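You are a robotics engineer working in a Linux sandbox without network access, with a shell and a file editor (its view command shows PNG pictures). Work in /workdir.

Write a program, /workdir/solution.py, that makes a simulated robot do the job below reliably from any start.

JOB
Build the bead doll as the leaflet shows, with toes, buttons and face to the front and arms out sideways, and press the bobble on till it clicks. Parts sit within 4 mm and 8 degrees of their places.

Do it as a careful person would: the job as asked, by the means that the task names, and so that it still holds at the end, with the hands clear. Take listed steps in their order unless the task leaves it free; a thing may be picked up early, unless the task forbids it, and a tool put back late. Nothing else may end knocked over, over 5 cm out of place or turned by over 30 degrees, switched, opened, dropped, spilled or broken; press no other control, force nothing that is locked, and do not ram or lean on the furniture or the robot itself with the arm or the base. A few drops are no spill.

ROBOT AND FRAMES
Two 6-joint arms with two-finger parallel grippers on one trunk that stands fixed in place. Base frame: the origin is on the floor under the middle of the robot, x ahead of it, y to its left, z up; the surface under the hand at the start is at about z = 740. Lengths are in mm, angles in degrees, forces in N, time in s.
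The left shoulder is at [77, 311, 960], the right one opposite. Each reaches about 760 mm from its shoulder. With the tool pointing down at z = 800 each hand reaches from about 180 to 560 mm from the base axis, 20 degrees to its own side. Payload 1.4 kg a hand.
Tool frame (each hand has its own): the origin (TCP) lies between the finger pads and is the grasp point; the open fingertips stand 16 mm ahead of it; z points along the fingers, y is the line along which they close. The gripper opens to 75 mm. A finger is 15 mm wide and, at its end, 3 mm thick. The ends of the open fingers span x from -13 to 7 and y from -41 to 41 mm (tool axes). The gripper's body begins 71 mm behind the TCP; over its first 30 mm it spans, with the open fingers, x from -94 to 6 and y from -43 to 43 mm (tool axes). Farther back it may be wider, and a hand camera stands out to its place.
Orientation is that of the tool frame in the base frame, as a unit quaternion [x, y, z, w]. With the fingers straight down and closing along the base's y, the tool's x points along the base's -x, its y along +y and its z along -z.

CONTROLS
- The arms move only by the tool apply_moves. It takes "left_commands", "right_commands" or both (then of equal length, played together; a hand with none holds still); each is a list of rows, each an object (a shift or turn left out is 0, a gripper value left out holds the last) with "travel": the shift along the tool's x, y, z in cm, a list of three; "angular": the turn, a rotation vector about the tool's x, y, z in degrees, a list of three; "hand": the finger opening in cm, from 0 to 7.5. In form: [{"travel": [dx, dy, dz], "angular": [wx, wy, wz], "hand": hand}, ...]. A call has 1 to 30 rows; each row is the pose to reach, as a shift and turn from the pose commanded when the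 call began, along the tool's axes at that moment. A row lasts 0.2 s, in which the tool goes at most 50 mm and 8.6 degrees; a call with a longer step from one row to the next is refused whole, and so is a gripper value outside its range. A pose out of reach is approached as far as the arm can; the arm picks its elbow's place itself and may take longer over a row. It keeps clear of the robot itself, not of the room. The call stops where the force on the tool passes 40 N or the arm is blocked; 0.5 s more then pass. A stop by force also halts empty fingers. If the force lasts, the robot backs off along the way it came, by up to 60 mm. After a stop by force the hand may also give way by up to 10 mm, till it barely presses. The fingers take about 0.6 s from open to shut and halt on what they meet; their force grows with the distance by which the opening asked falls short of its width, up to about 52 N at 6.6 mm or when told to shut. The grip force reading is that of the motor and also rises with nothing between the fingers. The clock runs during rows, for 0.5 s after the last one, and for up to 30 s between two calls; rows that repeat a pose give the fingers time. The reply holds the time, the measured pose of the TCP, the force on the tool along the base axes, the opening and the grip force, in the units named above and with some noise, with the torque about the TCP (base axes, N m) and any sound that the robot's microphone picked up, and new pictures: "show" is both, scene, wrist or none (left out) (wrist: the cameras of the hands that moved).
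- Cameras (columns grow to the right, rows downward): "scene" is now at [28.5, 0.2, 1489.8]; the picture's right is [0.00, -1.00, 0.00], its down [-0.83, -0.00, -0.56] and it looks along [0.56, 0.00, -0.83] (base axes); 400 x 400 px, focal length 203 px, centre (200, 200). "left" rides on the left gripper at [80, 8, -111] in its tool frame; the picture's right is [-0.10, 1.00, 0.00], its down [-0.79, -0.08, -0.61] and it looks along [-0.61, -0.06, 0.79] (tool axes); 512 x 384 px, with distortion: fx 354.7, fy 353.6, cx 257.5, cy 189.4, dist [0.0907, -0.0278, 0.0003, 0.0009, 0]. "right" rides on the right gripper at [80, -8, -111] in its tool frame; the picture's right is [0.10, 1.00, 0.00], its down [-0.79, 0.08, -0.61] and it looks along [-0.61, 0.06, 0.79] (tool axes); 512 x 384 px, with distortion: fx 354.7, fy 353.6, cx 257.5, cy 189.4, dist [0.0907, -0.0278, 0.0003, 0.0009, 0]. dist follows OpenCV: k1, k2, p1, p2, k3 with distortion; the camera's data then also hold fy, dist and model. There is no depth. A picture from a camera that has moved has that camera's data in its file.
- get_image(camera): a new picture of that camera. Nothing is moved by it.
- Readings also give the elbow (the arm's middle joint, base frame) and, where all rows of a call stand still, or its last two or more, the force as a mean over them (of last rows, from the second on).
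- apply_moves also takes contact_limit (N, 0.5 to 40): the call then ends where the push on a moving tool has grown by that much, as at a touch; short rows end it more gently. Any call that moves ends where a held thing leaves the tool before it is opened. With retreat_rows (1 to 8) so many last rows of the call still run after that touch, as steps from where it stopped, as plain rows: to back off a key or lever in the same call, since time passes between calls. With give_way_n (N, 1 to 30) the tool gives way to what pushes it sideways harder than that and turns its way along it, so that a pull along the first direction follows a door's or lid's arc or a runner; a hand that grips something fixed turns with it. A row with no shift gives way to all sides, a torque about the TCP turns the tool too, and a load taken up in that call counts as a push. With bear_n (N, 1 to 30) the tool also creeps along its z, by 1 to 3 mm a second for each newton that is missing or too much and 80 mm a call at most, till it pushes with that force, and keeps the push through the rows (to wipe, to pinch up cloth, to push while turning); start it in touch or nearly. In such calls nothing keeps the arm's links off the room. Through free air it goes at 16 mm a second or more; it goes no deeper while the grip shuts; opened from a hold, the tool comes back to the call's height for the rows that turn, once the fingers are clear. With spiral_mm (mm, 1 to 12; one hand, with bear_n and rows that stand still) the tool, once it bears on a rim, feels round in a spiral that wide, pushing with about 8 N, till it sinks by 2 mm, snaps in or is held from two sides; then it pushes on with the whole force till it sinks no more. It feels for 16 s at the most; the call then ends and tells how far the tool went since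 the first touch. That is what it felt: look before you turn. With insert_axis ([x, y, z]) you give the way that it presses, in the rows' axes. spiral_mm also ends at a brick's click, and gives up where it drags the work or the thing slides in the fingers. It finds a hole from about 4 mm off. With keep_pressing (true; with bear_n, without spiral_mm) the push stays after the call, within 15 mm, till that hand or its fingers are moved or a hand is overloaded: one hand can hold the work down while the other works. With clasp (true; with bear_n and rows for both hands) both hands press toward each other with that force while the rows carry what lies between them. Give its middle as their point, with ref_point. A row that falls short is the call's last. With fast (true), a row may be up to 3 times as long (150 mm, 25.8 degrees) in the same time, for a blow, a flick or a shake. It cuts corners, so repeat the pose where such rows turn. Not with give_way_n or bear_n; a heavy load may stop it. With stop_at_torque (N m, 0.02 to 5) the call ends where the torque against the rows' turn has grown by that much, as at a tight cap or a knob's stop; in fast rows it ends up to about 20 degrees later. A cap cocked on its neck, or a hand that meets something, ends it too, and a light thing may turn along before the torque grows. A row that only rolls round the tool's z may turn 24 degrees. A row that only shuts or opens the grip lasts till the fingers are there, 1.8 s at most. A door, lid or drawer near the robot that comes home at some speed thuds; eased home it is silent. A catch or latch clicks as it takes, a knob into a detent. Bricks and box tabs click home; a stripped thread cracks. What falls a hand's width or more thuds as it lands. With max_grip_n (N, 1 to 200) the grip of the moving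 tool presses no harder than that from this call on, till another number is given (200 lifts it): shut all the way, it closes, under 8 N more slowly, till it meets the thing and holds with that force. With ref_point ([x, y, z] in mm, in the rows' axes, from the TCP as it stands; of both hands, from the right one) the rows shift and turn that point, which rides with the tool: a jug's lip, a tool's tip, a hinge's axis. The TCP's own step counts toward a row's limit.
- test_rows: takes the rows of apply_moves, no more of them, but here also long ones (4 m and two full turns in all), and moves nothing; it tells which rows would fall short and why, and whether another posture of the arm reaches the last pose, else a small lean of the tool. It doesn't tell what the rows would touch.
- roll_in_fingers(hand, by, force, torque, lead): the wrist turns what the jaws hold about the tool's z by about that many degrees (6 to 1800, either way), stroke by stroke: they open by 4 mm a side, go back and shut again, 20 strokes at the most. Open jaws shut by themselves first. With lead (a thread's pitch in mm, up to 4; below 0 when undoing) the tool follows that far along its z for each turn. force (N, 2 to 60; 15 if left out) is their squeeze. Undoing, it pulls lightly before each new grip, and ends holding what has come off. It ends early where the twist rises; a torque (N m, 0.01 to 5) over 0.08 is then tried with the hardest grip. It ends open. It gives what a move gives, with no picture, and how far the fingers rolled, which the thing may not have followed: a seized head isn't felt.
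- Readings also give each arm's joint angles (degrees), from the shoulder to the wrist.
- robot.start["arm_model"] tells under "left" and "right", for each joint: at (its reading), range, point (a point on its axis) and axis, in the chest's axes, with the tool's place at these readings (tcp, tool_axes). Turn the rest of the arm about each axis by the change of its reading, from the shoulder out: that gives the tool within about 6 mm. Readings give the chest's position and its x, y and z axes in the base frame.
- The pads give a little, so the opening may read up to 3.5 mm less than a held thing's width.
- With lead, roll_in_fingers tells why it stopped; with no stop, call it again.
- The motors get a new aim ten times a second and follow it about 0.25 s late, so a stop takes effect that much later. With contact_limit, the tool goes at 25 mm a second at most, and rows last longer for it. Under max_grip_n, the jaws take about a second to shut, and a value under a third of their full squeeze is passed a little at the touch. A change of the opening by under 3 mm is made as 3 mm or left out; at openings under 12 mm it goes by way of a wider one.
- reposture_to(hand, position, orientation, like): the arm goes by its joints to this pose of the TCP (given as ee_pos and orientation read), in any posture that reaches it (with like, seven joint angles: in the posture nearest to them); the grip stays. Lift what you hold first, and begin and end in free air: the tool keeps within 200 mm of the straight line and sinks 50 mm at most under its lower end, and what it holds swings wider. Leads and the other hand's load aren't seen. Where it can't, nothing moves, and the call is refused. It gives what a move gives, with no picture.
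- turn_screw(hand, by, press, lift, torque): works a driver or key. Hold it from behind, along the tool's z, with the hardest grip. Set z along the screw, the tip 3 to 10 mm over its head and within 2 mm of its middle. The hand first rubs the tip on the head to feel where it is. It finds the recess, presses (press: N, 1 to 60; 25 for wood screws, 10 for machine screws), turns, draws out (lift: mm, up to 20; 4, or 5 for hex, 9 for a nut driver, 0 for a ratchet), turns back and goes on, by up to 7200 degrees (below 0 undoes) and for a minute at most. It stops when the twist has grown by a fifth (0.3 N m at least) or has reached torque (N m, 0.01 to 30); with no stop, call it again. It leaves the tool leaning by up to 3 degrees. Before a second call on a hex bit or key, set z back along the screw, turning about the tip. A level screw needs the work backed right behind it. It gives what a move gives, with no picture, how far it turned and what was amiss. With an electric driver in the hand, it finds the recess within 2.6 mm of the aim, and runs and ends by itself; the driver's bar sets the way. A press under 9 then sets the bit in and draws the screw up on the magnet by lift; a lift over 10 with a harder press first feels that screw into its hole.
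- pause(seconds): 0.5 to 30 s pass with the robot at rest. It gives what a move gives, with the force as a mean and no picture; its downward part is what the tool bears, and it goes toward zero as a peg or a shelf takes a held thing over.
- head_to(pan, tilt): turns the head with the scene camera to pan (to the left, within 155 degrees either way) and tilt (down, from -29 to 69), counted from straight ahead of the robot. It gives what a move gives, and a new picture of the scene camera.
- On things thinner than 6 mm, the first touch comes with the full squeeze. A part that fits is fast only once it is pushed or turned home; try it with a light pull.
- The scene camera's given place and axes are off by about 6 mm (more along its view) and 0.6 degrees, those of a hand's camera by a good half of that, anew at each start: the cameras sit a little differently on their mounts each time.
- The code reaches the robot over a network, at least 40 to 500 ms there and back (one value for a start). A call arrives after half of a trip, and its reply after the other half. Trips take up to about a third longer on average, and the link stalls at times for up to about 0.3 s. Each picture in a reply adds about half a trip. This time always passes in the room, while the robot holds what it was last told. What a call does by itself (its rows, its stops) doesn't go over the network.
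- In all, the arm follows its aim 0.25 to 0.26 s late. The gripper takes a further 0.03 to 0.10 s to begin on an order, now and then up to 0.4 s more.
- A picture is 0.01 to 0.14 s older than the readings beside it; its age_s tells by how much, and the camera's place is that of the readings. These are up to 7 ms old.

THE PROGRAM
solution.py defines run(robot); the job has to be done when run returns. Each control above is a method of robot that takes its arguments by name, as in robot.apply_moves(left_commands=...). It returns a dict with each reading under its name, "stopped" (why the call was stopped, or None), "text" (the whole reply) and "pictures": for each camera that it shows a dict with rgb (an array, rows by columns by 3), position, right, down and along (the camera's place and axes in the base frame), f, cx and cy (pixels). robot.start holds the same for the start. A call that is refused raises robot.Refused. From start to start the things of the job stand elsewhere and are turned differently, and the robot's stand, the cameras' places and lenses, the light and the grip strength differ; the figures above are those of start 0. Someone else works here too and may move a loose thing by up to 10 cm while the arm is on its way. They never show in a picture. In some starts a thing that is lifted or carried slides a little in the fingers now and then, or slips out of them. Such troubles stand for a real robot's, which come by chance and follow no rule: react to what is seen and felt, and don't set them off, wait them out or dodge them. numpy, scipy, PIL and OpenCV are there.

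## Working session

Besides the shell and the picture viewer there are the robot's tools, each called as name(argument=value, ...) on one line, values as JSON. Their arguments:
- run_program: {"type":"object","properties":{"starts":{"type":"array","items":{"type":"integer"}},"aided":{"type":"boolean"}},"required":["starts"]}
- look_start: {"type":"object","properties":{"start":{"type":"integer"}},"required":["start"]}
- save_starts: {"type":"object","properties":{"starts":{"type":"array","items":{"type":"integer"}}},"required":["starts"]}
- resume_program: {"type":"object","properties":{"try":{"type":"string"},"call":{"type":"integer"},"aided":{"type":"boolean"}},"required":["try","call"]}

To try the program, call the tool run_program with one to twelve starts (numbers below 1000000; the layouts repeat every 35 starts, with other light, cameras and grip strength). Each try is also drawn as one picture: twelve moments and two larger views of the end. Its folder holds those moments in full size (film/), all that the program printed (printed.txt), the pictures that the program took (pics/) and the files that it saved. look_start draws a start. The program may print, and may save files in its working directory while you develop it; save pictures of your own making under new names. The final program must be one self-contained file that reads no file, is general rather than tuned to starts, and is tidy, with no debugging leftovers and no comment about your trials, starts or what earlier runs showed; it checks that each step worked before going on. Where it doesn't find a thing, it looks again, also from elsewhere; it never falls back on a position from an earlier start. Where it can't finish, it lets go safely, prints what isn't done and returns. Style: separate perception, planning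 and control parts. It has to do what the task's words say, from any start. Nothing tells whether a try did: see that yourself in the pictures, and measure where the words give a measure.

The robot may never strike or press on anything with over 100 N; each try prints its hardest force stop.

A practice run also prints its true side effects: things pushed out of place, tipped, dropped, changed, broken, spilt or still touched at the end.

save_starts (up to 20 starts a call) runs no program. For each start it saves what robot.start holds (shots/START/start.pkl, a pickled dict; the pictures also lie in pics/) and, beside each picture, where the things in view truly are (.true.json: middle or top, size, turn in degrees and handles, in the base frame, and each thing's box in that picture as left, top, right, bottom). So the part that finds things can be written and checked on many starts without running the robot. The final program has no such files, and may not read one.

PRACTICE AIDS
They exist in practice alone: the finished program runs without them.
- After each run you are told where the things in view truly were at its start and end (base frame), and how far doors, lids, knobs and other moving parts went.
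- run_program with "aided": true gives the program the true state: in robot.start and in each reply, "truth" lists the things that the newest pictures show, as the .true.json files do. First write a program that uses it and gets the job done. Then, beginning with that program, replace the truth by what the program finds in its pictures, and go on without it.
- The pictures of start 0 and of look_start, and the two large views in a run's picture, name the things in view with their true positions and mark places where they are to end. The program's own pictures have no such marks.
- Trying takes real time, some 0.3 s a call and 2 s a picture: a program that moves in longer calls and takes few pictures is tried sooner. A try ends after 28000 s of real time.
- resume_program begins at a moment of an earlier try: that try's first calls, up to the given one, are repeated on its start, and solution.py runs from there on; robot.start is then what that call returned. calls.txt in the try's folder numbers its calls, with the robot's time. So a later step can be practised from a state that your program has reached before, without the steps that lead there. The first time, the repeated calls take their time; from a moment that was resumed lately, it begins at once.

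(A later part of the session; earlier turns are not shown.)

```bash
cd /workdir; cat src/scene.py src/shapes.py
```

```text
from world import *
# ---- begin
# ======================================================================================
# Perception, part 3: finding the parts, following them, and telling which way they face
# ======================================================================================
NEAR = 300.0


def silhouette(picture, place, solids, corner, size):
    mask = np.zeros(size[::-1], np.uint8)
    for solid in solids:
        seen = apply(place, solid.corners)
        seen = seen[seen[:, 2] > 8]
        if len(seen) > 2:
            pixels = np.clip(picture.project(seen) - corner, -2000, 2000)
            cv2.fillConvexPoly(mask, cv2.convexHull(np.int32(pixels * 8)), 1, shift=3)
    return mask


def window(image, corner, size):
    return cv2.warpAffine(image.astype(np.float32), np.c_[np.eye(2), -corner], (size, size))


def in_own_axes(place, spread):
    axes = np.kron(np.eye(2), place[:3, :3])
    return axes.T @ spread @ axes


def resting_spread(kind, fallen, across):
    """How far a part may be from one of its attitudes. An arm hangs loosely on its post."""
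    if fallen:
        return spread_of(across, 6, 14, 12)
    return spread_of(across, *((0.8, 1.5) if kind == "arm" else (0.15, 0.15)), 10 * (kind in SHAPED))


class Sighting:
    """One picture of a hand's camera, set against what is known of the room."""

    def __init__(self, world, side, picture, stance):
        self.world, self.side, self.picture, self.stance = world, side, picture, stance
        self.fits, self.kind_maps = {}, {}

    def enter(self):
        """Put the arms of the filter where they were when the picture was taken."""
        for side, (q, opening) in self.stance.items():
            self.world.move_arm(side, q, opening)
        self.aim()

    def aim(self):
        self.camera = self.world.arms[self.side].camera()
        self.view = inverse(self.camera)
        self.hands = [(self.view @ arm.tool(), finger_shape(round(arm.opening, 1)) + palm_shape(round(arm.opening)))
                      for arm in self.world.arms.values()]

    def others(self, body=None):
        parts = [other for other in self.world.bodies if other is not body and not other.misses]
        return [*self.hands, (self.view, [STAND]),
                *[(self.view @ self.world.pose_of(part), part.solids) for part in parts]]

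    @cached_property
    def open_view(self):
        """The pixels that no hand hides."""
        hidden = sum(silhouette(self.picture, place, solids, 0, self.picture.size) for place, solids in self.hands)
        return cv2.dilate(hidden, np.ones((5, 5), np.uint8)) == 0

    def kind_map(self, kind):
        """How surely each pixel shows the bulk of that kind, from 0 to 255."""
        if kind not in self.kind_maps:
            maps = [self.picture.paint_map(name) for name in KINDS[kind].paints if name != "black"]
            gap = 7 if kind in ("stocking", "plinth", "rest") else 3
            found = cv2.morphologyEx(np.max(maps, 0), cv2.MORPH_CLOSE, np.ones((gap, gap)))
            self.kind_maps[kind] = found * ~self.blank(found > 127) if kind == "stocking" else found
        return self.kind_maps[kind]

    def blank(self, mask):
        """The wide areas of a mask that have no stripes, such as floor or paper."""
        stripes = cv2.morphologyEx(self.picture.colours[..., 2], cv2.MORPH_BLACKHAT, np.ones((9, 9))) > 0.35
        return cv2.dilate(cv2.erode(np.uint8(mask & ~stripes), np.ones((37, 37))), np.ones((39, 39))) > 0

    def shows(self, kind, place):
        middle = apply(place, middle_of(kind)[None])[0]
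        return middle[2] > 30 and self.picture.holds(self.picture.project(middle), -60 * 350 / middle[2])

    def filled(self, kind, place, others, solids=None):
        """The share of a part that is in plain view, and the shares of that which show its paints and bare table."""
        solids = solids or bulk(kind)
        mask = silhouette(self.picture, place, solids, -100, self.picture.size + 200)
        pixels = np.argwhere(mask[100:-100, 100:-100])[:, ::-1]
        if len(pixels) < 30:
            return 0.0, 0.0, 0.0
        share, pixels = len(pixels) / mask.sum(), pixels[::len(pixels) // 150 + 1]
        free = cast([(place, solids), *others], self.picture.rays(pixels))[1] <= 0
        if free.sum() < 8:
            return 0.0, 0.0, 0.0
        columns, rows = pixels[free].T
        bare, lit = self.picture.bare[rows, columns] > 0.3, 0.2 + (self.picture.colours[rows, columns, 2] > -2.3)
        return share * free.mean(), np.average(self.kind_map(kind)[rows, columns], weights=lit) / 255, bare.mean()

    def lacks_limb(self, kind, fit, others):
        """Whether a near picture shows bare table where the fit of an arm has its limb."""
        return (kind == "arm" and fit.place[2, 3] < NEAR and fit.beyond_core(kind) < -8
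                and self.filled(kind, fit.place, others, bulk(kind)[1:])[2] > 0.6)

    def bears_out(self, kind, fit, others, sure=False):
        """Whether the picture bears out the fit of a part. If that is sure to be there, a peg of it is enough."""
        if self.lacks_limb(kind, fit, others):
            return False
        if sure and fit.count >= 20 and fit.quality > 0.5:
            return True
        return fit.count >= 10 and fit.quality > 0.35 and self.filled(kind, fit.place, others)[1] > 0.38

    def follow_fingers(self):
        opening = self.world.arms[self.side].opening
        place, spread = self.world.spread_seen(self.side, None)
        fit = Fit(self.picture, place, spread, finger_shape(round(opening, 1)), [(place, palm_shape(round(opening)))])
        if fit.quality > 0.5 and self.world.surprise(self.side, None, fit) < 25:
            self.world.absorb(self.side, None, fit)
            self.aim()

    def swivel(self, body, others, to_beat):
        """A part may have turned about its round core. Take the turn at which the rest of it fits, if one does."""
        core, (place, spread) = pose(bulk(body.kind)[0].centre), self.world.spread_seen(self.side, body)
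        lying = body.kind == "arm" and body.fallen and not body.holder
        if lying:
            ways = np.array([body.place, *attitudes("arm")[1:3]])[:, None, :3, :3]
            turns = (body.place[:3, :3].T @ turn(Z, np.arange(0.0, 360.0, 10.0)) @ ways).reshape(-1, 3, 3)
        else:
            limits = CORES[body.kind]
            ranges = [(Z, limits.turn)] + [(body.place[1, :3], limits.swing)] * bool(body.holder)
            turns = np.vstack([turn(axis, np.arange(-most, most + 1, 12.0)) for axis, most in ranges])
        doubt, best = spread_of(0.4, 0.3, 4.0 if lying else 0.8, 5.0), (to_beat, None)
        for change in core @ pose(axes=turns) @ inverse(core):
            carry, about = own_step(change), own_step(inverse(core))
            fit = Fit(self.picture, place @ change, carry @ spread @ carry.T + about @ doubt @ about.T,
                      body.solids, others)
            if fit.quality > 0.5 and fit.beyond_core(body.kind) > best[0]:
                best = (fit.beyond_core(body.kind), change)
        if best[1] is not None:
            self.world.reframe(body, best[1])
            self.world.loosen([body], doubt, self.world.pose_of(body) @ core)
            if body.kind in ("wig", "head"):
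                body.votes *= 0
            elif body.kind == "bodice" and abs(yaw_of(best[1])) > 50:
                body.votes, body.faced, body.examined = 0 * body.votes, False, False
        return best[1] is not None

    def follow(self, body, hint=None):
        """Correct the filter by a part's place in the picture, or note that the part is not where it should be."""
        place, spread = self.world.spread_seen(self.side, body)
        if hint is not None:
            place, spread = self.view @ hint, in_own_axes(hint, spread_of(2, 2, 2, 4))
        if not self.shows(body.kind, place) and not body.mounted:
            return
        others = self.others(body)
        fit = Fit(self.picture, place, spread, body.solids, others)
        if body.kind in CORES and hint is None and place[2, 3] < NEAR and (body.faced or body.kind != "wig"):
            agreement = fit.beyond_core(body.kind)
            if agreement < CORES[body.kind].suspect and self.swivel(body, others, max(3.0, agreement + 4.5)):
                fit = Fit(self.picture, *self.world.spread_seen(self.side, body), body.solids, others)
        seen = self.bears_out(body.kind, fit, others, body.mounted or body.holder or body.confirmed)
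        if seen and fit.quality > 0.45 and self.world.surprise(self.side, body, fit) > 30 and not body.holder:
            self.world.loosen([body], spread_of(0.8, 0.1, 0.1, 1.5))
        if seen and self.world.surprise(self.side, body, fit) < 30:
            self.world.absorb(self.side, body, fit)
            self.aim()
            self.fits[body], body.misses = fit, 0
            body.seen_from.append(self.camera[:3, 3])
        else:
            body.misses += self.lacks_limb(body.kind, fit, others) or self.lacks(body, place, others)

    def lacks(self, body, place, others):
        """Whether a part that could not be fitted would have been in plain view. Of a loose arm, its ball counts."""
        solids = bulk(body.kind)[:1 if body.kind == "arm" and not body.holder else None]
        share, painted, bare = self.filled(body.kind, place, others, solids)
        close = place[2, 3] < 260 and share > 0.9
        return share > 0.6 and (bare > (0.12 if close else 0.3) or painted < 0.25 or (close and bool(body.holder)))

    def take_in(self):
        self.enter()
        self.fits = {}
        self.follow_fingers()
        for body in sorted(self.world.bodies, key=lambda body: (body.misses, list(KINDS).index(body.kind))):
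            self.follow(body)

    def vote(self, body):
        """Gather votes on where a part's front is. The head's shape does not even tell which way up it is."""
        place, turns = self.fits[body].place, upright((0, 0, 0), YAWS)
        body.votes += (self.outline_votes if body.kind == "wig" else self.mark_votes)(body, place @ turns)
        if body.kind == "head" and not body.mounted:
            body.flipped_votes = body.flipped_votes + self.mark_votes(body, place @ UPSIDE_DOWN_HEAD @ turns)

    def mark_votes(self, body, places):
        """For each pose: how well the marks in view, or the plinth's pegs, stand out from what surrounds them."""
        marks = [solid for solid in SHAPES[body.kind] if solid.mark]
        pegs = [(x, 0, z) for x in (-15, 15) for z in (19, 25, 31, 37)]
        centres = np.array([solid.centre for solid in marks] or pegs)
        paints = [solid.paint for solid in marks] or PAINT_NAMES.index("beech")
        seen, normals = apply(places, centres), unit(centres * [1, 1, 0]) @ np.swapaxes(places[:, :3, :3], 1, 2)
        pixels, distance = self.picture.project(seen), np.linalg.norm(seen, axis=-1)
        facing = np.clip(-(normals * unit(seen)).sum(-1) * 2.5 - 0.4, 0, 1) if marks else 1
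        clear = cast(self.others(body), unit(seen).reshape(-1, 3))[0].reshape(distance.shape) > distance
        clear &= self.picture.holds(pixels, 8)
        size = 2.0 * self.picture.focal[0] / distance.mean()
        inner, outer = (cv2.GaussianBlur(self.picture.colours, (0, 0), size * k) for k in (0.35, 1.6))
        towards = PAINT_TABLE[paints, :3] - PAINT_TABLE[bulk(body.kind)[0].paint, :3]
        stress = np.array([3.0, 2.0, 0.6])
        contrast = (sample(inner - outer, pixels) * stress ** 2 * towards).sum(-1) / ((stress * towards) ** 2).sum(-1)
        return (facing * clear * np.clip(contrast * 12 - 0.6, -0.6, 1)).sum(1) * min(1.0, size / 2.5)

    def outline_votes(self, body, places):
        """For each pose: how well the silhouette covers the part's paint."""
        middle = apply(places[0], middle_of(body.kind)[None])[0]
        half = int(40 * self.picture.focal[0] / middle[2])
        corner = np.int32(self.picture.project(middle)) - half
        gain = window(self.open_view * (self.kind_map(body.kind) / 255 - 0.5), corner, 2 * half)
        masks = [silhouette(self.picture, place, bulk(body.kind), corner, (2 * half,) * 2) for place in places]
        return (np.array(masks) * gain).sum((1, 2)) * 4 / half

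    def unexplained(self):
        mask = np.zeros(self.picture.size[::-1], np.uint8)
        for body in self.fits:
            if body in self.world.bodies:
                mask |= silhouette(self.picture, self.fits[body].place, bulk(body.kind), 0, self.picture.size)
        return self.open_view & (cv2.dilate(mask, np.ones((3, 3), np.uint8)) == 0)

    def patches(self, kind, free):
        """Patches of a kind's main paint that are about its size: their middles and their depths."""
        main = KINDS[kind].paints[0]
        mask = free & ((self.kind_map(kind) if kind == "stocking" else self.picture.paint_map(main)) > 127)
        mask = cv2.morphologyEx(np.uint8(mask), cv2.MORPH_OPEN, np.ones((3, 3)))
        _, _, stats, centres = cv2.connectedComponentsWithStats(mask)
        corners = np.vstack([solid.corners for solid in bulk(kind) if PAINT_NAMES[solid.paint] == main])
        sizes = np.sort(np.ptp(corners, axis=0))
        for area, centre in zip(stats[1:, cv2.CC_STAT_AREA], centres[1:]):
            ray = self.picture.rays(centre)[0]
            distance = (TABLE + 20 - self.camera[2, 3]) / min(self.camera[2, :3] @ ray, -1e-3)
            x, y, _ = apply(self.camera, distance * ray[None])[0]
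            area *= (distance / self.picture.focal[0]) ** 2 * ray[2] ** 3
            if distance < 640 and 120 < x < 800 and -420 < y < 560:
                if 0.2 * sizes[0] * sizes[1] < area < 2.6 * sizes[1] * sizes[2]:
                    yield centre, distance * ray[2]

    def laid(self, attitude, point, pixel):
        """The pose on the table in which that point of a part is seen at that pixel."""
        ray = self.camera[:3, :3] @ self.picture.rays(pixel)[0]
        anchor = apply(attitude, point[None])[0] - self.camera[:3, 3]
        return shifted(attitude, ray * anchor[2] / min(ray[2], -0.05) - anchor)

    def guesses(self, kind, tumbled):
        """Poses in which a part would cover a patch of its paint, as (overlap, fallen, pose)."""
        unexplained = self.unexplained()
        reach = max(np.linalg.norm(solid.corners - middle_of(kind), axis=1).max() for solid in bulk(kind))
        point = bulk(kind)[0].centre if kind == "arm" else middle_of(kind)
        for centre, depth in self.patches(kind, unexplained):
            half = int((1.8 if kind == "arm" else 1.3) * reach * self.picture.focal[0] / depth) + 4
            slack, corner = half // (8 if kind == "arm" else 2), np.int32(centre) - half
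            free = window(unexplained, corner - slack, 2 * (half + slack))
            paint = window(self.kind_map(kind), corner - slack, 2 * (half + slack)) * free / 255
            for number, attitude in enumerate(attitudes(kind)[:None if tumbled else 1]):
                yaws = np.arange(0, 360 if number else KINDS[kind].period, 15.0) if number or kind in SHAPED else [0.0]
< truncated lines 261-373 >
...ghtings, tumbled=(), haunts=None):
        """Find the parts that are missing or have been moved, from pictures between which nothing has moved."""
        for sighting in sightings:
            sighting.enter()
        found = []
        for find in self.search(self.wanted(), sightings, ("arm", *tumbled), haunts):
            if find.views < 2 and find.score < 10:
                continue
            lost = [body for body in self.world.of_kind(find.kind) if body.lost]
            if lost:
                body = min(lost, key=lambda body: np.linalg.norm(body.place[:3, 3] - find.place[:3, 3]))
                self.world.put(body, find.place, find.spread)
                body.forget()
            else:
                body = self.world.add(find.kind, find.place, find.spread)
            body.fallen = find.fallen
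            found.append(body)
        if found:
            self.take_in(sightings)
        return found

    def take_in(self, sightings):
        voters = [body for body in self.world.bodies if body.kind in MARKED and not body.holder
                  and not (body.faced and body.mounted and body.kind in ("plinth", "skirt"))]
        for sighting in sightings:
            sighting.take_in()
            for body in voters:
                if body in sighting.fits:
                    sighting.vote(body)
        for body in voters:
            self.count_votes(body)

    def count_votes(self, body):
        """Turn a part's frame to its front once the votes agree on it. The bodice's shape leaves only two ways."""
        if body.kind == "head" and not body.mounted and body.flipped_votes.max() > max(body.votes.max(), 0.5) + 2:
            self.world.reframe(body, UPSIDE_DOWN_HEAD)
            body.votes, body.flipped_votes = body.flipped_votes, body.votes
            body.faced, body.fallen = False, bool(tilt_of(body.place) > 25)
        by_shape = body.kind == "bodice"
        votes = np.where((YAWS % 180 == 0) | (not by_shape), body.votes, -np.inf)
        best, period = votes.argmax(), KINDS[body.kind].period
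        rivals = np.abs((YAWS - YAWS[best] + period / 2) % period - period / 2) > 22
        if votes[best] > votes[rivals].max() + 2 and (votes[best] > 1.5 or by_shape or body.kind == "wig"):
            if not body.faced or votes[best] > votes[[-1, 0, 1]].max() + 2:
                self.world.spin(body, YAWS[best], 2.0 if by_shape else 4.0)
                body.votes, body.flipped_votes = np.roll(body.votes, -best), np.roll(body.flipped_votes, best)
                body.faced = True
from geometry import *
from functools import lru_cache
from collections import namedtuple
from scipy.spatial import ConvexHull
# ---- begin
# ======================================================================================
# Shapes: every part is a few convex solids. Its hole runs along z and its front faces -y.
# ======================================================================================
TABLE = 740.0

# A paint is given against the table top, by how magenta, how warm and how bright it is (see log_colour),
# followed by the spread of each. Rivals are paints that are easily mistaken for it.
PAINTS = {
    "red": (0.5, 0.28, -0.6, 0.15, 0.13, 0.5), "auburn": (0.16, 0.32, -0.6, 0.075, 0.12, 0.45),
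    "walnut": (0.08, -0.045, -0.85, 0.035, 0.085, 0.35), "white": (0.05, -0.14, 0.2, 0.028, 0.05, 0.45),
    "pink": (0.34, -0.05, 0.0, 0.095, 0.075, 0.42), "purple": (0.51, -0.36, -0.35, 0.125, 0.09, 0.45),
    "skin": (0.066, 0.025, 0.0, 0.025, 0.05, 0.38), "green": (-0.32, -0.28, -0.45, 0.12, 0.075, 0.45),
    "teal": (-0.27, -0.65, -0.45, 0.12, 0.17, 0.45), "yellow": (-0.36, 0.42, -0.2, 0.14, 0.15, 0.42),
    "beech": (-0.007, 0.05, -0.25, 0.04, 0.055, 0.4), "black": (0.04, -0.28, -1.4, 0.06, 0.14, 0.5),
    "hole": (0.1, -0.2, -1.5, 0.6, 0.6, 0.65), "rose": (0.3, 0.04, -0.2, 0.14, 0.1, 0.5),
    "limb": (0.066, 0.025, -0.1, 0.028, 0.05, 0.38), "hollow": (0.1, -0.2, -1.5, 0.6, 0.6, 0.65),
    "table": (0.0, 0.0, 0.0, 0.021, 0.04, 0.32),
}
RIVALS = {"purple": "pink", "pink": "purple", "red": "pink", "limb": "walnut"}
PAINT_NAMES = list(PAINTS)
PAINT_TABLE = np.array(list(PAINTS.values()), np.float32)


class Solid:
    """A convex solid of one paint. A mark is a small spot that shows which way a part faces."""

    def __init__(self, paint, corners, mark=False):
        self.paint, self.corners, self.mark = PAINT_NAMES.index(paint), np.asarray(corners, float), mark
        self.planes = np.unique(np.round(ConvexHull(self.corners).equations, 4), axis=0).astype(np.float32)
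        self.centre = (self.corners.min(0) + self.corners.max(0)) / 2
        self.radius = np.linalg.norm(self.corners - self.centre, axis=1).max()

    def hit(self, origin, rays):
        """Distance along each ray to the solid, infinite where it misses."""
        found = np.full(len(rays), np.inf)
        offset = self.centre - origin
        near = np.flatnonzero(offset @ offset - (rays @ offset) ** 2 < self.radius ** 2)
        if len(near):
            slope = rays[near].astype(np.float32) @ self.planes[:, :3].T
            depth = -(self.planes[:, :3] @ origin + self.planes[:, 3]).astype(np.float32)
            with np.errstate(divide="ignore", invalid="ignore"):
                crossing = depth / slope
            enter = np.where(slope < 0, crossing, 0).max(1)
            found[near] = np.where(enter < np.where(slope >= 0, crossing, np.inf).min(1), enter, np.inf)
        return found

    def skin(self, spacing):
        """Points strewn over the surface."""
        low, high = self.corners.min(0), self.corners.max(0)
        grid = np.stack(np.meshgrid(*[np.linspace(a, b, int((b - a) / spacing) + 2) for a, b in zip(low, high)]), -1)
        grid = grid.reshape(-1, 3)
        height = grid @ self.planes[:, :3].T + self.planes[:, 3]
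        gap = height.max(1)
        points = (grid - gap[:, None] * self.planes[height.argmax(1), :3])[np.abs(gap) < 0.6 * spacing]
        return np.vstack([self.corners, points])


def lathe(profile, at=(0, 0, 0), sides=32, arc=None):
    a = np.radians(np.linspace(0, 360, sides, endpoint=False) if arc is None else np.linspace(*arc, sides))
    return np.vstack([np.c_[r * np.cos(a), r * np.sin(a), np.full(sides, z)] for r, z in profile]) + at


def ball(radius, at, low=-0.99, high=0.99, sides=24, rings=11):
    a = np.linspace(np.arcsin(low), np.arcsin(high), rings)
    return lathe(zip(np.cos(a), np.sin(a)), sides=sides) * radius + at


def block(low, high):
    return np.array([np.where(pick, high, low) for pick in np.ndindex(2, 2, 2)], float)


def peg(radius, foot, top, x=0.0):
    return Solid("beech", lathe([(radius, foot), (radius, top - 3.5), (0.7, top)], (x, 0, 0), 16))


def hole(height, radius=3.4, x=0.0):
    return Solid("hole", lathe([(radius, height - 0.15), (radius, height + 0.15)], (x, 0, 0), 16))


def limb(a, b, radius):
    return Solid("limb", np.vstack([ball(radius, end, sides=12, rings=7) for end in (a, b)]))


def spot(paint, size, radius, angle, height):
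    """A mark on a round part, at an angle from its front."""
    return Solid(paint, apply(upright((0, 0, height), angle), ball(size, (0, -radius, 0), sides=10, rings=5)), True)


def part_shapes():
    both = (-1, 1)
    petals = np.radians(np.arange(30, 390, 60))
    return {
        "plinth": [Solid("walnut", lathe([(54.8, 0), (54.8, 8.1)], sides=48)),
                   Solid("walnut", lathe([(50.1, 8.1), (50.1, 14.4), (48.7, 15.2)], sides=48)),
                   *[peg(2.9, 15.2, 85, 15 * s) for s in both]],
        "rest": [Solid("walnut", block((-64.3, -24.4, 0), (64.3, 24.4, 9))),
                 *[Solid("beech", lathe([(4.45, 9), (4.45, 51.4)], (26 * s, 0, 0), 16)) for s in both],
                 *[peg(2.6, 51.4, 65, 26 * s) for s in both]],
        "shoe": [Solid("red", lathe([(10.2, 0), (10.2, 12.7), (8.7, 14.1)])),
                 Solid("red", ball((9.5, 12.2, 7.4), (0, -17.5, 3.8), low=-0.5)), hole(14.1, 3.6),
                 spot("yellow", (2.8, 2.8, 1.5), 18.4, 0, 11.7)],
        "stocking": [Solid("white", lathe([(9, 0), (9, 34.4), (8.4, 35)], sides=24)), hole(35), hole(0),
                     *[Solid("black", lathe([(9.1, z), (9.1, z + 3.4)], sides=24)) for z in (3.3, 11.3, 19.3, 27.3)]],
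        "skirt": [Solid("teal", lathe([(28.75, 0), (28.75, 11.3), (19.9, 39), (16.7, 39.9)])), peg(2.9, 39.9, 175),
                  Solid("white", lathe([(29.05, 3.2), (29.05, 7.2)])),
                  *[spot("white", (2, 1.2, 2), 24.9 - 1.1 * np.cos(a), face + 11.3 * np.sin(a), 24 + 4.9 * np.cos(a))
                    for a in petals for face in (0, 180)]],
        "flounce": [Solid("pink", lathe([(24.85, 0), (24.85, 7.5), (15.2, 14.3), (11.4, 14.6)])), hole(14.6, 4)],
        "sash": [Solid("yellow", lathe([(14.2, 0), (14.2, 6.8), (12.7, 8.2)])), hole(8.2)],
        "bodice": [Solid("purple", lathe([(13.1, 0), (15.25, 14.6), (15.4, 32.3), (12.7, 35.2)])),
                   Solid("purple", block((-31, -4.45, 13.8), (31, 4.45, 19.3))), hole(35.2),
                   *[peg(2.6, 19.3, 34.1, 27 * s) for s in both],
                   *[spot("white", 2.1, r, 0, z) for r, z in ((14, 8.8), (15, 17.7), (15, 26.6))]],
        "arm": [Solid("purple", ball(9.6, (0, 0, 7.4), -0.77, 0.77)), hole(14.8, 3.2), hole(0, 3.2),
                limb((11.1, 0, 5.3), (16.5, 0, -6.5), 4.2), limb((16.5, 0, -6.5), (20.5, 0, -30.8), 4.2),
                Solid("limb", ball(5.3, (20.6, 0, -32.5), sides=16, rings=7))],
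        "ruff": [Solid("white", lathe([(18.9, 0), (20.6, 4.7), (19.2, 6.9)])), hole(6.9)],
        "head": [Solid("skin", ball(19, (0, 0, 15.8), -0.83, 0.84, 32, 13)), hole(31.7),
                 *[spot("black", (1.7, 1.3, 2.2), 18.4, 19 * s, 17.2) for s in both],
                 *[spot("rose", 1.9, 18.3, 32 * s, 12) for s in both], spot("red", (3, 1.2, 1.3), 17.6, 0, 9.3)],
        "wig": [Solid("auburn", lathe([(22.4, 18.2), (18.9, 27), (11.8, 33.3)])),
                Solid("auburn", lathe([(24, 0), (22.4, 18.2)], sides=22, arc=(-24, 204))), hole(33.3),
                Solid("hollow", block((-18.5, -10.3, -0.3), (18.5, -9.6, 18))),
                *[Solid("auburn", ball((2.7, 2.7, 9.6), (20.4 * s, -11.7, 9.1), sides=12, rings=7)) for s in both]],
        "hat": [Solid("green", lathe([(27, 0), (27, 1.8), (14.5, 4)])),
                Solid("green", lathe([(14.5, 1.8), (14.5, 13.3), (12.4, 15.5)])),
                Solid("yellow", lathe([(15.1, 2), (15.1, 7.5)])), hole(15.5)],
        "bobble": [Solid("red", ball(9.7, (0, 0, 8.5), -0.875, 0.995, 32, 13))],
    }


SHAPES = part_shapes()

# How many there are of each kind, the paints of its bulk, and the turn after which it looks the same again
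# (0: any). Kinds that are easily told apart come first.
Kind = namedtuple("Kind", "count paints period")
KINDS = {
    "skirt": Kind(1, ("teal",), 180), "hat": Kind(1, ("green", "yellow"), 0), "wig": Kind(1, ("auburn",), 360),
    "bodice": Kind(1, ("purple",), 360), "plinth": Kind(1, ("walnut",), 180), "flounce": Kind(1, ("pink",), 0),
    "sash": Kind(1, ("yellow",), 0), "shoe": Kind(2, ("red",), 360), "bobble": Kind(1, ("red",), 0),
    "ruff": Kind(1, ("white",), 0), "stocking": Kind(2, ("white", "black"), 0), "head": Kind(1, ("skin",), 360),
    "rest": Kind(1, ("walnut",), 180), "arm": Kind(2, ("purple", "limb"), 360),
}
MARKED = ("plinth", "skirt", "bodice", "head", "wig")
SHAPED = ("wig", "bodice", "shoe", "rest", "arm")
# Parts that may turn unnoticed: the radius up to which they are round, how far they may have turned, how far they
# may have swung between the pads, and the agreement of the rest with a picture under which that is suspected.
Core = namedtuple("Core", "radius turn swing suspect")
CORES = {"arm": Core(10.0, 48, 48, -1.5), "shoe": Core(10.6, 180, 12, -1.5), "bodice": Core(16.0, 84, 48, -1.5),
         "wig": Core(8.0, 36, 48, 5.0), "head": Core(19.0, 12, 0, -1.5)}
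UPSIDE_DOWN_HEAD = pose(31.7 * Z, turn(Y, 180.0))
YAWS = np.arange(0.0, 360.0, 4.0)
POST = 51.4
STAND = Solid("black", block((-100, -450, 0), (162, 450, 856)))


@lru_cache(None)
def bulk(kind):
    return [solid for solid in SHAPES[kind] if PAINT_NAMES[solid.paint] in KINDS[kind].paints and not solid.mark]


@lru_cache(None)
def plain(kind):
    """What can be fitted of a part while it is not known which way it faces."""
    return bulk(kind) if kind in ("plinth", "skirt") else [solid for solid in SHAPES[kind] if not solid.mark]


@lru_cache(None)
def middle_of(kind):
    return np.average([solid.centre for solid in bulk(kind)], axis=0,
                      weights=[ConvexHull(solid.corners).volume for solid in bulk(kind)])


@lru_cache(None)
def attitudes(kind):
    """The poses in which a part rests on a table at the origin, the usual one first."""
    found = [pose(Z * POST, turn(Y, 2.0)) if kind == "arm" else pose()]
    if kind in ("plinth", "rest", "bobble"):
        return found
    planes = ConvexHull(np.vstack([solid.corners for solid in SHAPES[kind] if not solid.mark])).equations
    heights = -(planes[:, :3] @ middle_of(kind) + planes[:, 3])
    feet = middle_of(kind) + heights[:, None] * planes[:, :3]
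    stable = (feet @ planes[:, :3].T + planes[:, 3]).max(1) < 0.1
    for plane in planes[stable][np.argsort(heights[stable])]:
        ups = np.array([place[2, :3] for place in found])
        if kind in SHAPED:
            apart = np.arccos(np.clip(ups @ -plane[:3], -1, 1))
        else:
            apart = np.abs(np.arccos(ups[:, 2]) - np.arccos(np.clip(-plane[2], -1, 1)))
        if apart.min() > 0.75 and -plane[3] < 50:
            axes = Rotation.align_vectors([Z], [-plane[:3]])[0].as_matrix()
            found.append(pose(-plane[3] * Z - axes @ middle_of(kind) * [1, 1, 0], axes))
    return found[:2] if kind == "stocking" else found


@lru_cache(None)
def skin_points(kind):
    spacing = 7.0 if kind in ("plinth", "rest") else 3.5
    points = np.vstack([solid.skin(spacing if solid.radius > 45 else 3.5) for solid in SHAPES[kind] if not solid.mark])
    return points[np.sort(np.unique(np.round(points / 3.0), axis=0, return_index=True)[1])]


# The hand, in the tool's frame. A finger is given by sections: z, x from, x to, y from, y to.
OPEN = 75.0
FINGER = ((15.7, -6.0, 5.8, 0.0, 2.9), (-11.1, -29.5, 5.8, 0.75, 7.2), (-62.0, -76.0, 6.2, 4.15, 27.3))
CAMERA_BOX = {"left": (87.0, 8.0, -120.0), "right": (87.0, -8.0, -120.0)}


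def finger_corners(lower, upper):
    return np.array([(x, y, section[0]) for section in (lower, upper) for x in section[1:3] for y in section[3:]])


@lru_cache(64)
def finger_shape(opening):
    return [Solid("black", (finger_corners(*FINGER[i:i + 2]) + Y * opening / 2) * [1, sign, 1])
            for sign in (-1, 1) for i in (0, 1)]


@lru_cache(64)
def palm_shape(opening):
    half = opening / 2 + 28
    return [Solid("black", block((-97, -half, -84), (9, half, -66))),
            Solid("black", lathe([(30, -200), (30, -84)], (-44, 0, 0), 12))]
```

```bash
cd /workdir; cat src/geometry.py src/control.py; cat w/dev.py w/fake.py
```

```text
import numpy as np
from scipy.spatial.transform import Rotation
def bearing(v): return np.degrees(np.arctan2(v[..., 1], v[..., 0]))
# ---- begin
# ======================================================================================
# Geometry: poses are 4 x 4 matrices, lengths in mm, angles in degrees
# ======================================================================================
X, Y, Z = np.eye(3)
SIDES = ("left", "right")


def opposite(side):
    return SIDES[side == SIDES[0]]


def unit(v):
    return v / np.linalg.norm(v, axis=-1, keepdims=True)


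def wrap(angle):
    return (angle + 180.0) % 360.0 - 180.0


def skew(v):
    return np.cross(np.eye(3), np.asarray(v, float)[..., None, :])


def turn(axis, angle):
    """Rotation matrices about one unit axis."""
    k = skew(axis)
    a = np.radians(angle)[..., None, None]
    return np.eye(3) + np.sin(a) * k + (1 - np.cos(a)) * (k @ k)


def rotation(vector):
    return Rotation.from_rotvec(np.array(vector, float), degrees=True).as_matrix()


def rotation_vector(matrix):
    return Rotation.from_matrix(matrix).as_rotvec(degrees=True)


def pose(position=(0, 0, 0), axes=np.eye(3)):
    position, axes = np.asarray(position, float), np.asarray(axes, float)
    out = np.zeros(np.broadcast_shapes(position.shape[:-1], axes.shape[:-2]) + (4, 4))
    out[..., :3, :3], out[..., :3, 3], out[..., 3, 3] = axes, position, 1
    return out


def inverse(t):
    axes = np.swapaxes(t[..., :3, :3], -1, -2)
    return pose(-(axes @ t[..., :3, 3:])[..., 0], axes)


def apply(t, points):
    return points @ np.swapaxes(t[..., :3, :3], -1, -2) + t[..., None, :3, 3]


def shifted(t, shift):
    return pose(t[..., :3, 3] + shift, t[..., :3, :3])


def nudged(t, step):
    """The pose after a shift and a turn, both along its own axes."""
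    return t @ pose(step[..., :3], rotation(step[..., 3:]))


def step_between(a, b):
    """The inverse of nudged."""
    d = inverse(a) @ b
    return np.concatenate([d[..., :3, 3], rotation_vector(d[..., :3, :3])], -1)


def upright(position, yaw=0.0):
    return pose(position, turn(Z, yaw))


def yaw_of(t):
    return np.degrees(np.arctan2(t[..., 1, 0] - t[..., 0, 1], t[..., 0, 0] + t[..., 1, 1]))


def tilt_of(t):
    return np.degrees(np.arccos(np.clip(t[..., 2, 2], -1, 1)))


def tool_axes(heading, pitch):
    """Fingers down, swung forward by pitch, with the hand's camera looking along heading."""
    return turn(Z, heading) @ turn(Y, 180.0 - np.asarray(pitch, float))


def signed_angle(a, b, axis):
    return np.degrees(np.arctan2(np.cross(a, b) @ axis, (a * b).sum(-1) - (a @ axis) * (b @ axis)))


class Chain:
    """Kinematics of one arm, for many postures at once."""

    JOINTS = [0, 1, 3, 4, 5, 6]
    MASSES = np.array([1.3, 1.0, 0.45, 0.4, 0.7])

    def __init__(self, start, side):
        model = start["arm_model"][side]
        chest = pose(start["chest position"], np.transpose(start["chest axes"]))
        self.home = np.array(model["at"])[self.JOINTS]
        self.low, self.high = np.array(model["range"])[self.JOINTS].T
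        self.points = apply(chest, np.array(model["point"])[self.JOINTS])
        self.axes = unit(np.array(model["axis"])[self.JOINTS] @ chest[:3, :3].T)
        self.tool = chest @ pose(model["tcp"], rotation(rotation_vector(np.transpose(model["tool_axes"]))))
        self.base = self.points[0]
        # An elbow that is nearly straight may fold the wrong way.
        self.low[2] = self.home[2] - signed_angle(*np.diff(self.points[1:4], axis=0), self.axes[1]) + 9
        self.wrist = self.points[5] + self.axes[5] * ((self.points[4] - self.points[5]) @ self.axes[5])

    def forward(self, q):
        """The tool's pose, and a point on each joint's axis and its direction."""
        q = np.asarray(q, float)
        frame, points, axes = np.eye(4), [], []
        for i, (point, axis) in enumerate(zip(self.points, self.axes)):
            r = turn(axis, q[..., i] - self.home[i])
            frame = frame @ pose(point - r @ point, r)
            points.append(frame[..., :3, :3] @ point + frame[..., :3, 3])
            axes.append(frame[..., :3, :3] @ axis)
        return frame @ self.tool, np.stack(points, -2), np.stack(axes, -2)

    def pose(self, q):
        return self.forward(q)[0]

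    def jacobian(self, q, point=None):
        """Shift of a point that rides with the tool, and turn of the tool, for a degree of each joint."""
        tool, points, axes = self.forward(q)
        point = tool[:3, 3] if point is None else point
        return np.vstack([np.radians(np.cross(axes, point - points)).T, axes.T])

    def load(self, q):
        """Rough torque of the arm's own weight on each joint."""
        tool, points, axes = self.forward(q)
        centres = np.concatenate([(points[..., 1:3, :] + points[..., 2:4, :]) / 2, points[..., 4:, :],
                                  apply(tool, np.array([[-45.0, 0, -85]]))], -2)
        carried = np.triu(np.tile(self.MASSES, (6, 1)), -1)
        moments = carried @ centres - carried.sum(1)[:, None] * points
        return 0.00981 * (axes[..., 1] * moments[..., 0] - axes[..., 0] * moments[..., 1])

    def solve(self, tool):
        """Joint angles for tool poses, and by how many degrees the elbow is from being stretched out."""
        yaw_axis, pitch_axis, swing_axis, roll_axis = self.axes[[0, 1, 4, 5]]
        motion = tool @ inverse(self.tool)
        wrist = motion[..., :3, :3] @ self.wrist + motion[..., :3, 3]
        yaw = signed_angle(self.wrist - self.base, wrist - self.base, yaw_axis)
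        back = turn(yaw_axis, -yaw)
        rest = back @ motion[..., :3, :3]
        pointing = rest @ roll_axis
        sense = np.sign(np.cross(swing_axis, roll_axis) @ pitch_axis)
        swing = sense * np.degrees(np.arcsin(np.clip(pointing @ pitch_axis, -1, 1)) - np.arcsin(roll_axis @ pitch_axis))
        pitch = signed_angle(roll_axis, pointing, pitch_axis)
        before_roll = turn(pitch_axis, pitch) @ turn(swing_axis, swing)
        roll = signed_angle(swing_axis, (np.swapaxes(before_roll, -1, -2) @ rest) @ swing_axis, roll_axis)
        reach = ((back @ (wrist - self.base)[..., None])[..., 0] + self.base - self.points[1]
                 - turn(pitch_axis, pitch) @ (self.wrist - self.points[3]))
        upper, fore = self.points[2] - self.points[1], self.points[3] - self.points[2]
        cosine = ((reach ** 2).sum(-1) - upper @ upper - fore @ fore) / (2 * np.sqrt(upper @ upper * (fore @ fore)))
        bend = np.degrees(np.arccos(np.clip(cosine, -1, 1)))
        elbow = bend - signed_angle(upper, fore, pitch_axis)
        shoulder = signed_angle(upper + turn(pitch_axis, elbow) @ fore, reach, pitch_axis)
        q = self.home + np.stack([yaw, shoulder, elbow, pitch - shoulder - elbow, swing, roll], -1)
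        middle = (self.low + self.high) / 2
        return middle + wrap(q - middle), np.where(np.abs(cosine) < 1, bend - 12, -90.0)

    def room(self, q):
        """By how many degrees the joints keep off their limits."""
        return np.minimum(q - self.low, self.high - q).min(-1)
from shapes import *
# ---- begin
# ======================================================================================
# Control: moving an arm with soft, sticky joints. Poses here are as the motors read them.
# ======================================================================================
class Trouble(Exception):
    """A step did not go as planned; the caller may look again and retry."""


class Arm:
    # How far the command must lead a joint before it follows, going up and going down, and more for each N m of load.
    DRAG = np.array([[0.52, 0.43, 0.35, 0.5, 0.85, 0.8], [0.52, 0.66, 0.7, 0.6, 0.85, 0.8]])
    LOAD_DRAG = np.array([0.0, 0.105, 0.1, 0.5, 0.55, 0.0])
    # Scatter of the smallest step that each joint can make.
    SCATTER = np.array([0.08, 0.16, 0.2, 0.14, 0.1, 0.1])
    # Torque of each joint, in N m, for a degree by which the command leads it.
    STIFFNESS = np.array([1.4, 1.4, 1.4, 0.175, 0.175, 0.175])
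    SUBSETS = [np.flatnonzero(pick) for pick in np.ndindex(*[2] * 6) if any(pick)]

    def __init__(self, robot, side):
        self.robot, self.side = robot, side
        self.chain = Chain(robot.start, side)
        self.drag, self.boost, self.heard = self.DRAG.copy(), np.zeros((2, 6)), ""
        self.read(robot.start)
        self.resynchronise()

    def read(self, reply):
        """Take the joint angles from a reply, refined by the tool's pose, which is read more finely."""
        q = np.array(reply[self.side + "_joint angles"])[Chain.JOINTS]
        tool, slope = self.chain.pose(q), self.chain.jacobian(q)
        axes = Rotation.from_quat(reply[self.side + "_orientation"]).as_matrix()
        miss = np.r_[reply[self.side + "_ee_pos"] - tool[:3, 3], rotation_vector(axes @ tool[:3, :3].T), np.zeros(6)]
        noise = np.repeat([0.1, 0.12, 0.05, 0.05], 3)
        self.q = q + np.linalg.lstsq(np.vstack([slope, np.eye(6)]) / noise[:, None], miss / noise, rcond=None)[0]
        self.opening, self.reply = reply[self.side + "_width"], reply

    def rows(self, postures):
        steps = step_between(self.aim_pose, self.chain.pose(np.array(postures)))
        return [{"travel": list(step[:3] / 10), "angular": list(step[3:])} for step in steps]

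    def spaced(self, postures, stride=40.0, twist=7.5):
        """The way through these postures, filled in so that no row is too long."""
        filled = []
        for a, b in zip(postures, postures[1:]):
            count = 1
            while True:
                way = np.linspace(a, b, count + 1)
                tools = self.chain.pose(way)
                steps = step_between(tools[:-1], tools[1:])
                excess = max(np.linalg.norm(steps[:, :3], axis=1).max() / stride,
                             np.linalg.norm(steps[:, 3:], axis=1).max() / twist, np.abs(b - a).max() / count / 10)
                if excess <= 1:
                    break
                count = max(count + 1, int(count * excess))
            filled.extend(way[1:])
        return filled

    def send(self, postures, opening=None, **options):
        """Command these postures one after the other, and note the sounds that are heard."""
        postures = self.spaced([self.aim, *np.clip(postures, self.chain.low + 0.3, self.chain.high - 0.3)], 48, 8.3)
        for first in range(0, len(postures), 30):
            batch = postures[first:first + 30]
            rows = self.rows(batch)
            if opening is not None:
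                rows = [dict(row, hand=float(np.clip(opening, 0, OPEN)) / 10) for row in rows]
            reply = self.robot.apply_moves(**{self.side + "_commands": rows}, **options)
            self.read(reply)
            self.aim, self.aim_pose = batch[-1], self.chain.pose(batch[-1])
            self.heard += str(reply.get("heard") or "")
            if reply["stopped"] or "out of reach" in reply["text"]:
                self.resynchronise()
                if reply["stopped"] or np.abs(self.q - batch[-1]).max() > 4:
                    raise Trouble(f"the {self.side} arm was stopped: {reply['stopped'] or 'out of reach'}")
                return self.send(postures[first + 30:], opening, **options) if postures[first + 30:] else None

    def resynchronise(self):
        """At the start and after a stop the commanded pose is unknown: command the pose that is read."""
        position, orientation, joints = (self.reply[f"{self.side}_{key}"]
                                         for key in ("ee_pos", "orientation", "joint angles"))
        self.aim = self.q.copy()
        self.aim_pose = pose(position, Rotation.from_quat(orientation).as_matrix())
        try:
            self.read(self.robot.reposture_to(hand=self.side, position=position, orientation=orientation, like=joints))
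        except self.robot.Refused:
            pass

    def slack(self, q):
        """The command under which the joints stay at q."""
        return q + (self.drag[0] - self.drag[1]) / 2

    def lead(self, q, motion):
        """The commands under which the joints pass q with that motion."""
        drag = self.drag + self.boost + self.LOAD_DRAG * np.abs(self.chain.load(q))[:, None]
        share = np.clip(np.abs(motion) / 0.03, 0, 1)
        return self.slack(q) * (1 - share) + share * (q + np.where(motion > 0, drag[:, 0], -drag[:, 1]))

    def follow(self, way, stride=40.0, opening=None, **options):
        """Go through the postures, leading each joint by its friction, and relax at the end."""
        way = np.array([self.q, *self.spaced([self.q, *way], stride, min(7.5, stride / 2))])
        way = np.insert(way, -1, (way[-2] + 2 * way[-1]) / 3, axis=0)
        rows, self.boost = self.lead(way[1:], np.diff(way, axis=0)), np.zeros((2, 6))
        self.send([*rows, self.slack(way[-1])], opening, **options)

    def twitch(self, change):
        """Move some joints a little, and learn from how far they went. One that sticks is led farther next time."""
        before, boost = self.q, self.boost
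        self.follow([before + change], stride=3.0)
        for joint in np.flatnonzero(np.abs(change) > 0.05):
            way, wanted = (int(change[joint] < 0), joint), abs(change[joint])
            short = wanted - (self.q - before)[joint] * np.sign(change[joint])
            if short > wanted - 0.12:
                self.boost[way] = min(boost[way] + min(wanted, 0.35), 1.0)
            else:
                self.drag[way] += 0.25 * np.clip(short + boost[way], -0.4, 0.4)
        self.drag = np.clip(self.drag, self.DRAG - 0.5, self.DRAG + 0.7)

    def miss(self, goal, point):
        """Shift and turn that bring a point that rides with the tool to its place at the goal posture."""
        tool, target = self.chain.pose(self.q), self.chain.pose(goal)
        return np.r_[apply(target, point[None])[0] - apply(tool, point[None])[0],
                     rotation_vector(target[:3, :3] @ tool[:3, :3].T)]

    def step(self, goal, point, across, upward, angle):
        """One twitch towards the goal, with no more joints than are worth their scatter."""
        scale = 1 / np.array([across, across, upward, angle, angle, angle])
        miss, halfway = scale * self.miss(goal, point), (self.q + goal) / 2
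        slope = scale[:, None] * self.chain.jacobian(halfway, apply(self.chain.pose(halfway), point[None])[0])
        best, change = np.inf, np.zeros(6)
        for joints in self.SUBSETS:
            steps = np.linalg.lstsq(slope[:, joints], miss, rcond=None)[0]
            left = miss - slope[:, joints] @ steps
            cost = left @ left + ((slope[:, joints] * self.SCATTER[joints]) ** 2).sum()
            if cost < best:
                best, change = cost, np.zeros(6)
                change[joints] = steps
        self.twitch(change)

    def settle(self, goal, point, across, upward, angle, tries=12):
        """Twitch until the point is at its place within the tolerances; return the miss as a share of them."""
        for attempt in range(tries + 1):
            miss = self.miss(goal, point)
            worst = max(np.hypot(*miss[:2]) / across, abs(miss[2]) / upward, np.linalg.norm(miss[3:]) / angle)
            if worst < 1 + 0.04 * attempt or attempt == tries:
                return worst
            self.step(goal, point, across, upward, angle)

    def wiggle(self, goal, radius):
        """Go round a posture in small level circles, which lets a hole slide down the tip of a peg."""
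        circles = shifted(self.chain.pose(goal), radius * turn(Z, np.arange(0.0, 720.0, 40.0))[:, :, 0])
        self.follow([*self.chain.solve(circles)[0], goal])

    def press(self, point, most, sound):
        """Push a point that rides with the tool straight down, harder and harder, until that sound is heard.
        Each joint is led by just the torque that the push needs, for the soft wrist would otherwise swing aside."""
        start, trim = self.chain.pose(self.q), np.zeros(6)
        first = apply(start, point[None])[0]
        for force in np.arange(0.0, most, 1.5):
            moved = apply(self.chain.pose(self.q), point[None])[0] - first
            if sound in self.heard or np.hypot(*moved[:2]) > 6 or moved[2] < -14:
                break
            slope, goal = self.chain.jacobian(self.q, first + moved), self.chain.solve(shifted(start, Z * moved[2]))[0]
            trim += 0.7 * (goal - self.q)
            sinking = np.linalg.solve(slope, np.r_[-Z, 0, 0, 0])
            torques = -force * np.degrees(slope[2]) / 1000
            command = self.lead(goal[None], sinking[None])[0] + torques / self.STIFFNESS + trim
            self.send([*np.linspace(self.aim, command, 4)[1:], command, command])
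        self.send(np.linspace(self.aim, self.slack(self.q), 8)[1:])

    def set_fingers(self, opening, force=None):
        options = {} if force is None else {"max_grip_n": force}
        self.send([self.aim] * 3, opening, **options)

    def picture(self):
        self.send([self.aim], show="wrist")
        return self.reply["pictures"][self.side]
import sys; sys.path.insert(0,'/workdir/w'); sys.path.insert(0,'/workdir/src')
import os,pickle,time,traceback,json,resource
from job import *
import hands as H
from tr import true_pose
from zoom import zoom
np.set_printoptions(precision=1,suppress=True,linewidth=220)
class Proxy:
    def __init__(s,robot): s.robot=robot; s.start=robot.start; s.Refused=robot.Refused; s.n=0; s.truth=robot.start.get('truth'); s.pics=0; s.last=robot.start; s.log=open('log.txt','w',buffering=1); s.calls=open('moves.txt','w',buffering=1); s.rec=open('replies.pkl','wb')
    def __getattr__(s,name):
        def call(**kw):
            s.n+=1
            r=getattr(s.robot,name)(**kw); s.last=r
            pickle.dump((s.n,name,{k:({c:{a:b for a,b in p.items() if a!='rgb'} for c,p in v.items()} if k=='pictures' and v else v) for k,v in r.items()}),s.rec); s.rec.flush()
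            if r.get('pictures'): s.pics+=len(r['pictures']); s.truth=r.get('truth') or s.truth
            side='left' if 'left_commands' in kw or kw.get('hand')=='left' else 'right'
            print(s.n,name,side,len(kw.get(side+'_commands',[])),{k:v for k,v in kw.items() if 'commands' not in k},r.get(side+'_ee_pos'),r.get(side+'_force'),r.get(side+'_width'),r.get(side+'_finger_force'),r.get('stopped'),{k:v for k,v in r.items() if k not in s.start},file=s.calls)
            return r
        return call
R=None
def say(*a): print(f'[{R.n}]',*a,file=R.log)
class P(pickle.Pickler):
    def persistent_id(s,o): return 'robot' if o is R else None
class U(pickle.Unpickler):
    def persistent_load(s,i): return R
def hp(T): return f"h{wrap(bearing(T[:3,1])-90):.0f}p{np.degrees(np.arctan2(-T[2,0],-T[2,2])):.0f}"
def truth_of(kind,near):
    c=[(np.linalg.norm(np.array(t['centre'])-near),i,t) for i,t in enumerate(R.truth or []) if true_pose(t)[0]==kind]
    return min(c)[2] if c else None
class Dev(Builder):
    focus=None
    def note(s,word,body=None,*more):
        if isinstance(body,list):
            for b in body: s.note(word,b,b not in more[0])
            return
        W=s.world; s.hands.sync(); out=''
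        if body is not None:
            s.focus=body; T=W.pose_of(body); t=truth_of(body.kind,T[:3,3]); out=f"{body.kind} est {T[:3,3]} y{yaw_of(T):.1f} t{tilt_of(T):.1f}{'' if body.faced else ' unfaced'}"
            if t:
                TT=true_pose(t)[1]; out+=f" | true {TT[:3,3] if TT is not None else t['centre']} y{t['yaw']:.0f} t{t['tilt']}"
                if s.doll:
                    p=truth_of('plinth',T[:3,3])
                    if p and word in('hover','aligned','lowered','released','checked'): out+=f" | plinth est {s.doll.plinth.place[:2,3]} y{yaw_of(s.doll.plinth.place):.1f} true {p['centre'][:2]} y{p['yaw']:.0f} t{p['tilt']}"
            if body.holder: out+=f" | w{s.arms[body.holder].opening:.1f} inhand {body.place[:3,3]}"
        if word=='plan' and more[0]:
            m=more[0]; g=m.grasp; out+=f" | {g.side} w{g.width} {hp(T@g.grip)}>{hp(m.place@g.grip)} cost {m.cost:.1f} drop {m.drop} to {m.place[:3,3]}"+(f" taker w{m.taker.width} {hp(m.place@m.taker.grip)}" if m.taker else ''); more=()
        if word=='plan' and more and not more[0] and not os.path.exists(f'none_{R.n}.pkl'):
            with open(f'none_{R.n}.pkl','wb') as f: P(f).dump(s)
        if word=='next':
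            if more[0]==s.last_kind and not (more[0]=='arm' and not any(b.holder for b in W.bodies)): return
            if R.n!=s.saved_at:
                s.saved_at=R.n; s.last_kind=more[0]
                with open(f'state_{R.n}_{more[0]}.pkl','wb') as f: P(f).dump(s)
            say('=====',more[0],f'cpu {time.process_time():.0f} wall {time.time()-T0:.0f} pics {R.pics} mem {resource.getrusage(0).ru_maxrss//1024}')
            if more[0]==CFG.get('stop','never'): raise SystemExit
            return
        say(word,out,*more)
    last_kind=''; saved_at=-1
B=None
old=H.Hands.look
def look(s,side,*a,**k):
    S=old(s,side,*a,**k); b=B.focus
    if b is not None and b.place is not None:
        z=zoom(S,apply(s.world.pose_of(b),middle_of(b.kind)[None])[0],55,330)
        if z is not None:
            cv2.putText(z,f"{R.n} {side[0]} {b.kind} "+(f"{S.fits[b].quality:.2f}" if b in S.fits else 'X'),(3,14),0,.5,(255,255,0)); os.makedirs('z',exist_ok=True); cv2.imwrite(f'z/{R.n:04d}.png',z[...,::-1])
    say('   look',side,' '.join(f"{o.kind[:4]}{S.fits[o].quality:.2f}".replace('0.','.') for o in S.fits),'MISS '+' '.join(o.kind for o in s.world.bodies if o.misses) if any(o.misses for o in s.world.bodies) else '')
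    return S
H.Hands.look=look
def run(robot,cfg):
    global R,B,CFG,T0
    R=Proxy(robot); CFG=cfg; T0=time.time()
    try:
        if cfg.get('state'):
            B=U(open(cfg['state'],'rb')).load(); R.n=int(cfg['state'].split('state_')[1].split('_')[0])
        else:
            say('cpus',os.cpu_count(),len(os.sched_getaffinity(0))); B=Dev(R); B.survey()
        if cfg.get('do'): cfg['do'](B)
        else:
            B.build(); B.finish(); say('UNDONE',B.doll.undone()); print('undone',B.doll.undone())
    except SystemExit: pass
    except Exception: say(traceback.format_exc()); print(traceback.format_exc()[-300:])
    say(f'END cpu {time.process_time():.0f} wall {time.time()-T0:.0f} pics {R.pics}')
import control
oldt=control.Arm.twitch
TW=open('twitch.txt','w',buffering=1) if 'runs' in os.getcwd() else None
def twitch(s,change,*a,**k):
    q=s.q.copy(); d=s.drag+s.boost+s.LOAD_DRAG*np.abs(s.chain.load(q)); r=oldt(s,change,*a,**k)
    if TW: print(R.n,SIDES.index(s.side),*np.r_[q,change,s.q-q,d.ravel()].round(3),file=TW)
    return r
control.Arm.twitch=twitch
"""Dry run of the job logic: perfect arms, no pictures."""
import sys; sys.path.insert(0,'/workdir/w')
import dev
from plan import setup,hp
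from job import *
import hands as H, control, time, traceback, pickle
class Rob:
    class Refused(Exception): pass
def send(s,postures,opening=None,**o):
    s.calls=getattr(s,'calls',0)+1
    if opening is not None:
        s.opening=opening
        if opening==0: s.opening=Fake.width-1
    return ''
def follow(s,way,stride=40.,opening=None,**o):
    s.q=s.aim=np.array(way[-1]); return send(s,way,opening)
def resync(s): s.aim=s.q.copy()
control.Arm.resynchronise=resync; control.Arm.send=send; control.Arm.follow=follow
class S:
    def __init__(s,W,side): s.fits={b:None for b in W.bodies}; s.camera=W.arms[side].camera()
def look(s,side,*a,**k): s.sync(); s.looks=getattr(s,'looks',0)+1; return S(s.world,side)
H.Hands.look=look
oldv=H.Hands.view
def view(s,*a,**k):
    r=oldv(s,*a,**k)
    if r is None: Fake.log.append('noview')
    return r
H.Hands.view=view

def press(s,*a): s.heard+='snap'
control.Arm.press=press
oldf=Builder.fetch
class Fake(Builder):
    def fetch(s,body,grasp): Fake.width=grasp.width; return oldf(s,body,grasp)
    def note(s,word,body=None,*more):
        if word=='plan' and more[0]:
            m=more[0]; g=m.grasp
            if body.holder and (body.aloft): Fake.log.append(f"{body.kind[:4]}:{g.side[0].upper()}{'l'*int(g.width<9)}"+(f"={m.taker.side[0].upper()}{'l'*int(m.taker.width<9)}({m.cost:.0f})" if m.taker else '' if m.stop.peg else '*'))
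        elif word=='plan': Fake.log.append(body.kind+':NONE')
        elif word=='trouble': Fake.log.append('!'+str(more[0]))
        if VERB: print(word,body and body.kind,more if word!='plan' else '')
VERB=False
def make(n):
    W,park=setup(n); R=Rob(); R.start=pickle.load(open(f'/workdir/shots/{n}/start.pkl','rb')); B=Fake(R)
    B.world=B.hands.world=B.scene.world=W
    for o in SIDES: B.arms[o].q=B.arms[o].aim=B.hands.parking[o].copy()
    for b in W.bodies: b.examined=True
    B.hands.sync(); B.doll=Doll(W); B.MOST_TROUBLES=2; B.MOST_SEARCHES=0; return B
if __name__=='__main__':
  for n in map(int,sys.argv[1:]):
    B=make(n); t0=time.time(); Fake.log=[]
    B.build(); B.finish()
    print(n,f't{time.time()-t0:.0f} looks {B.hands.looks}',' '.join(l for l in Fake.log if len(l.split(':')[-1])>1 or l[:3]=='arm'),B.doll.undone(),flush=True)
```

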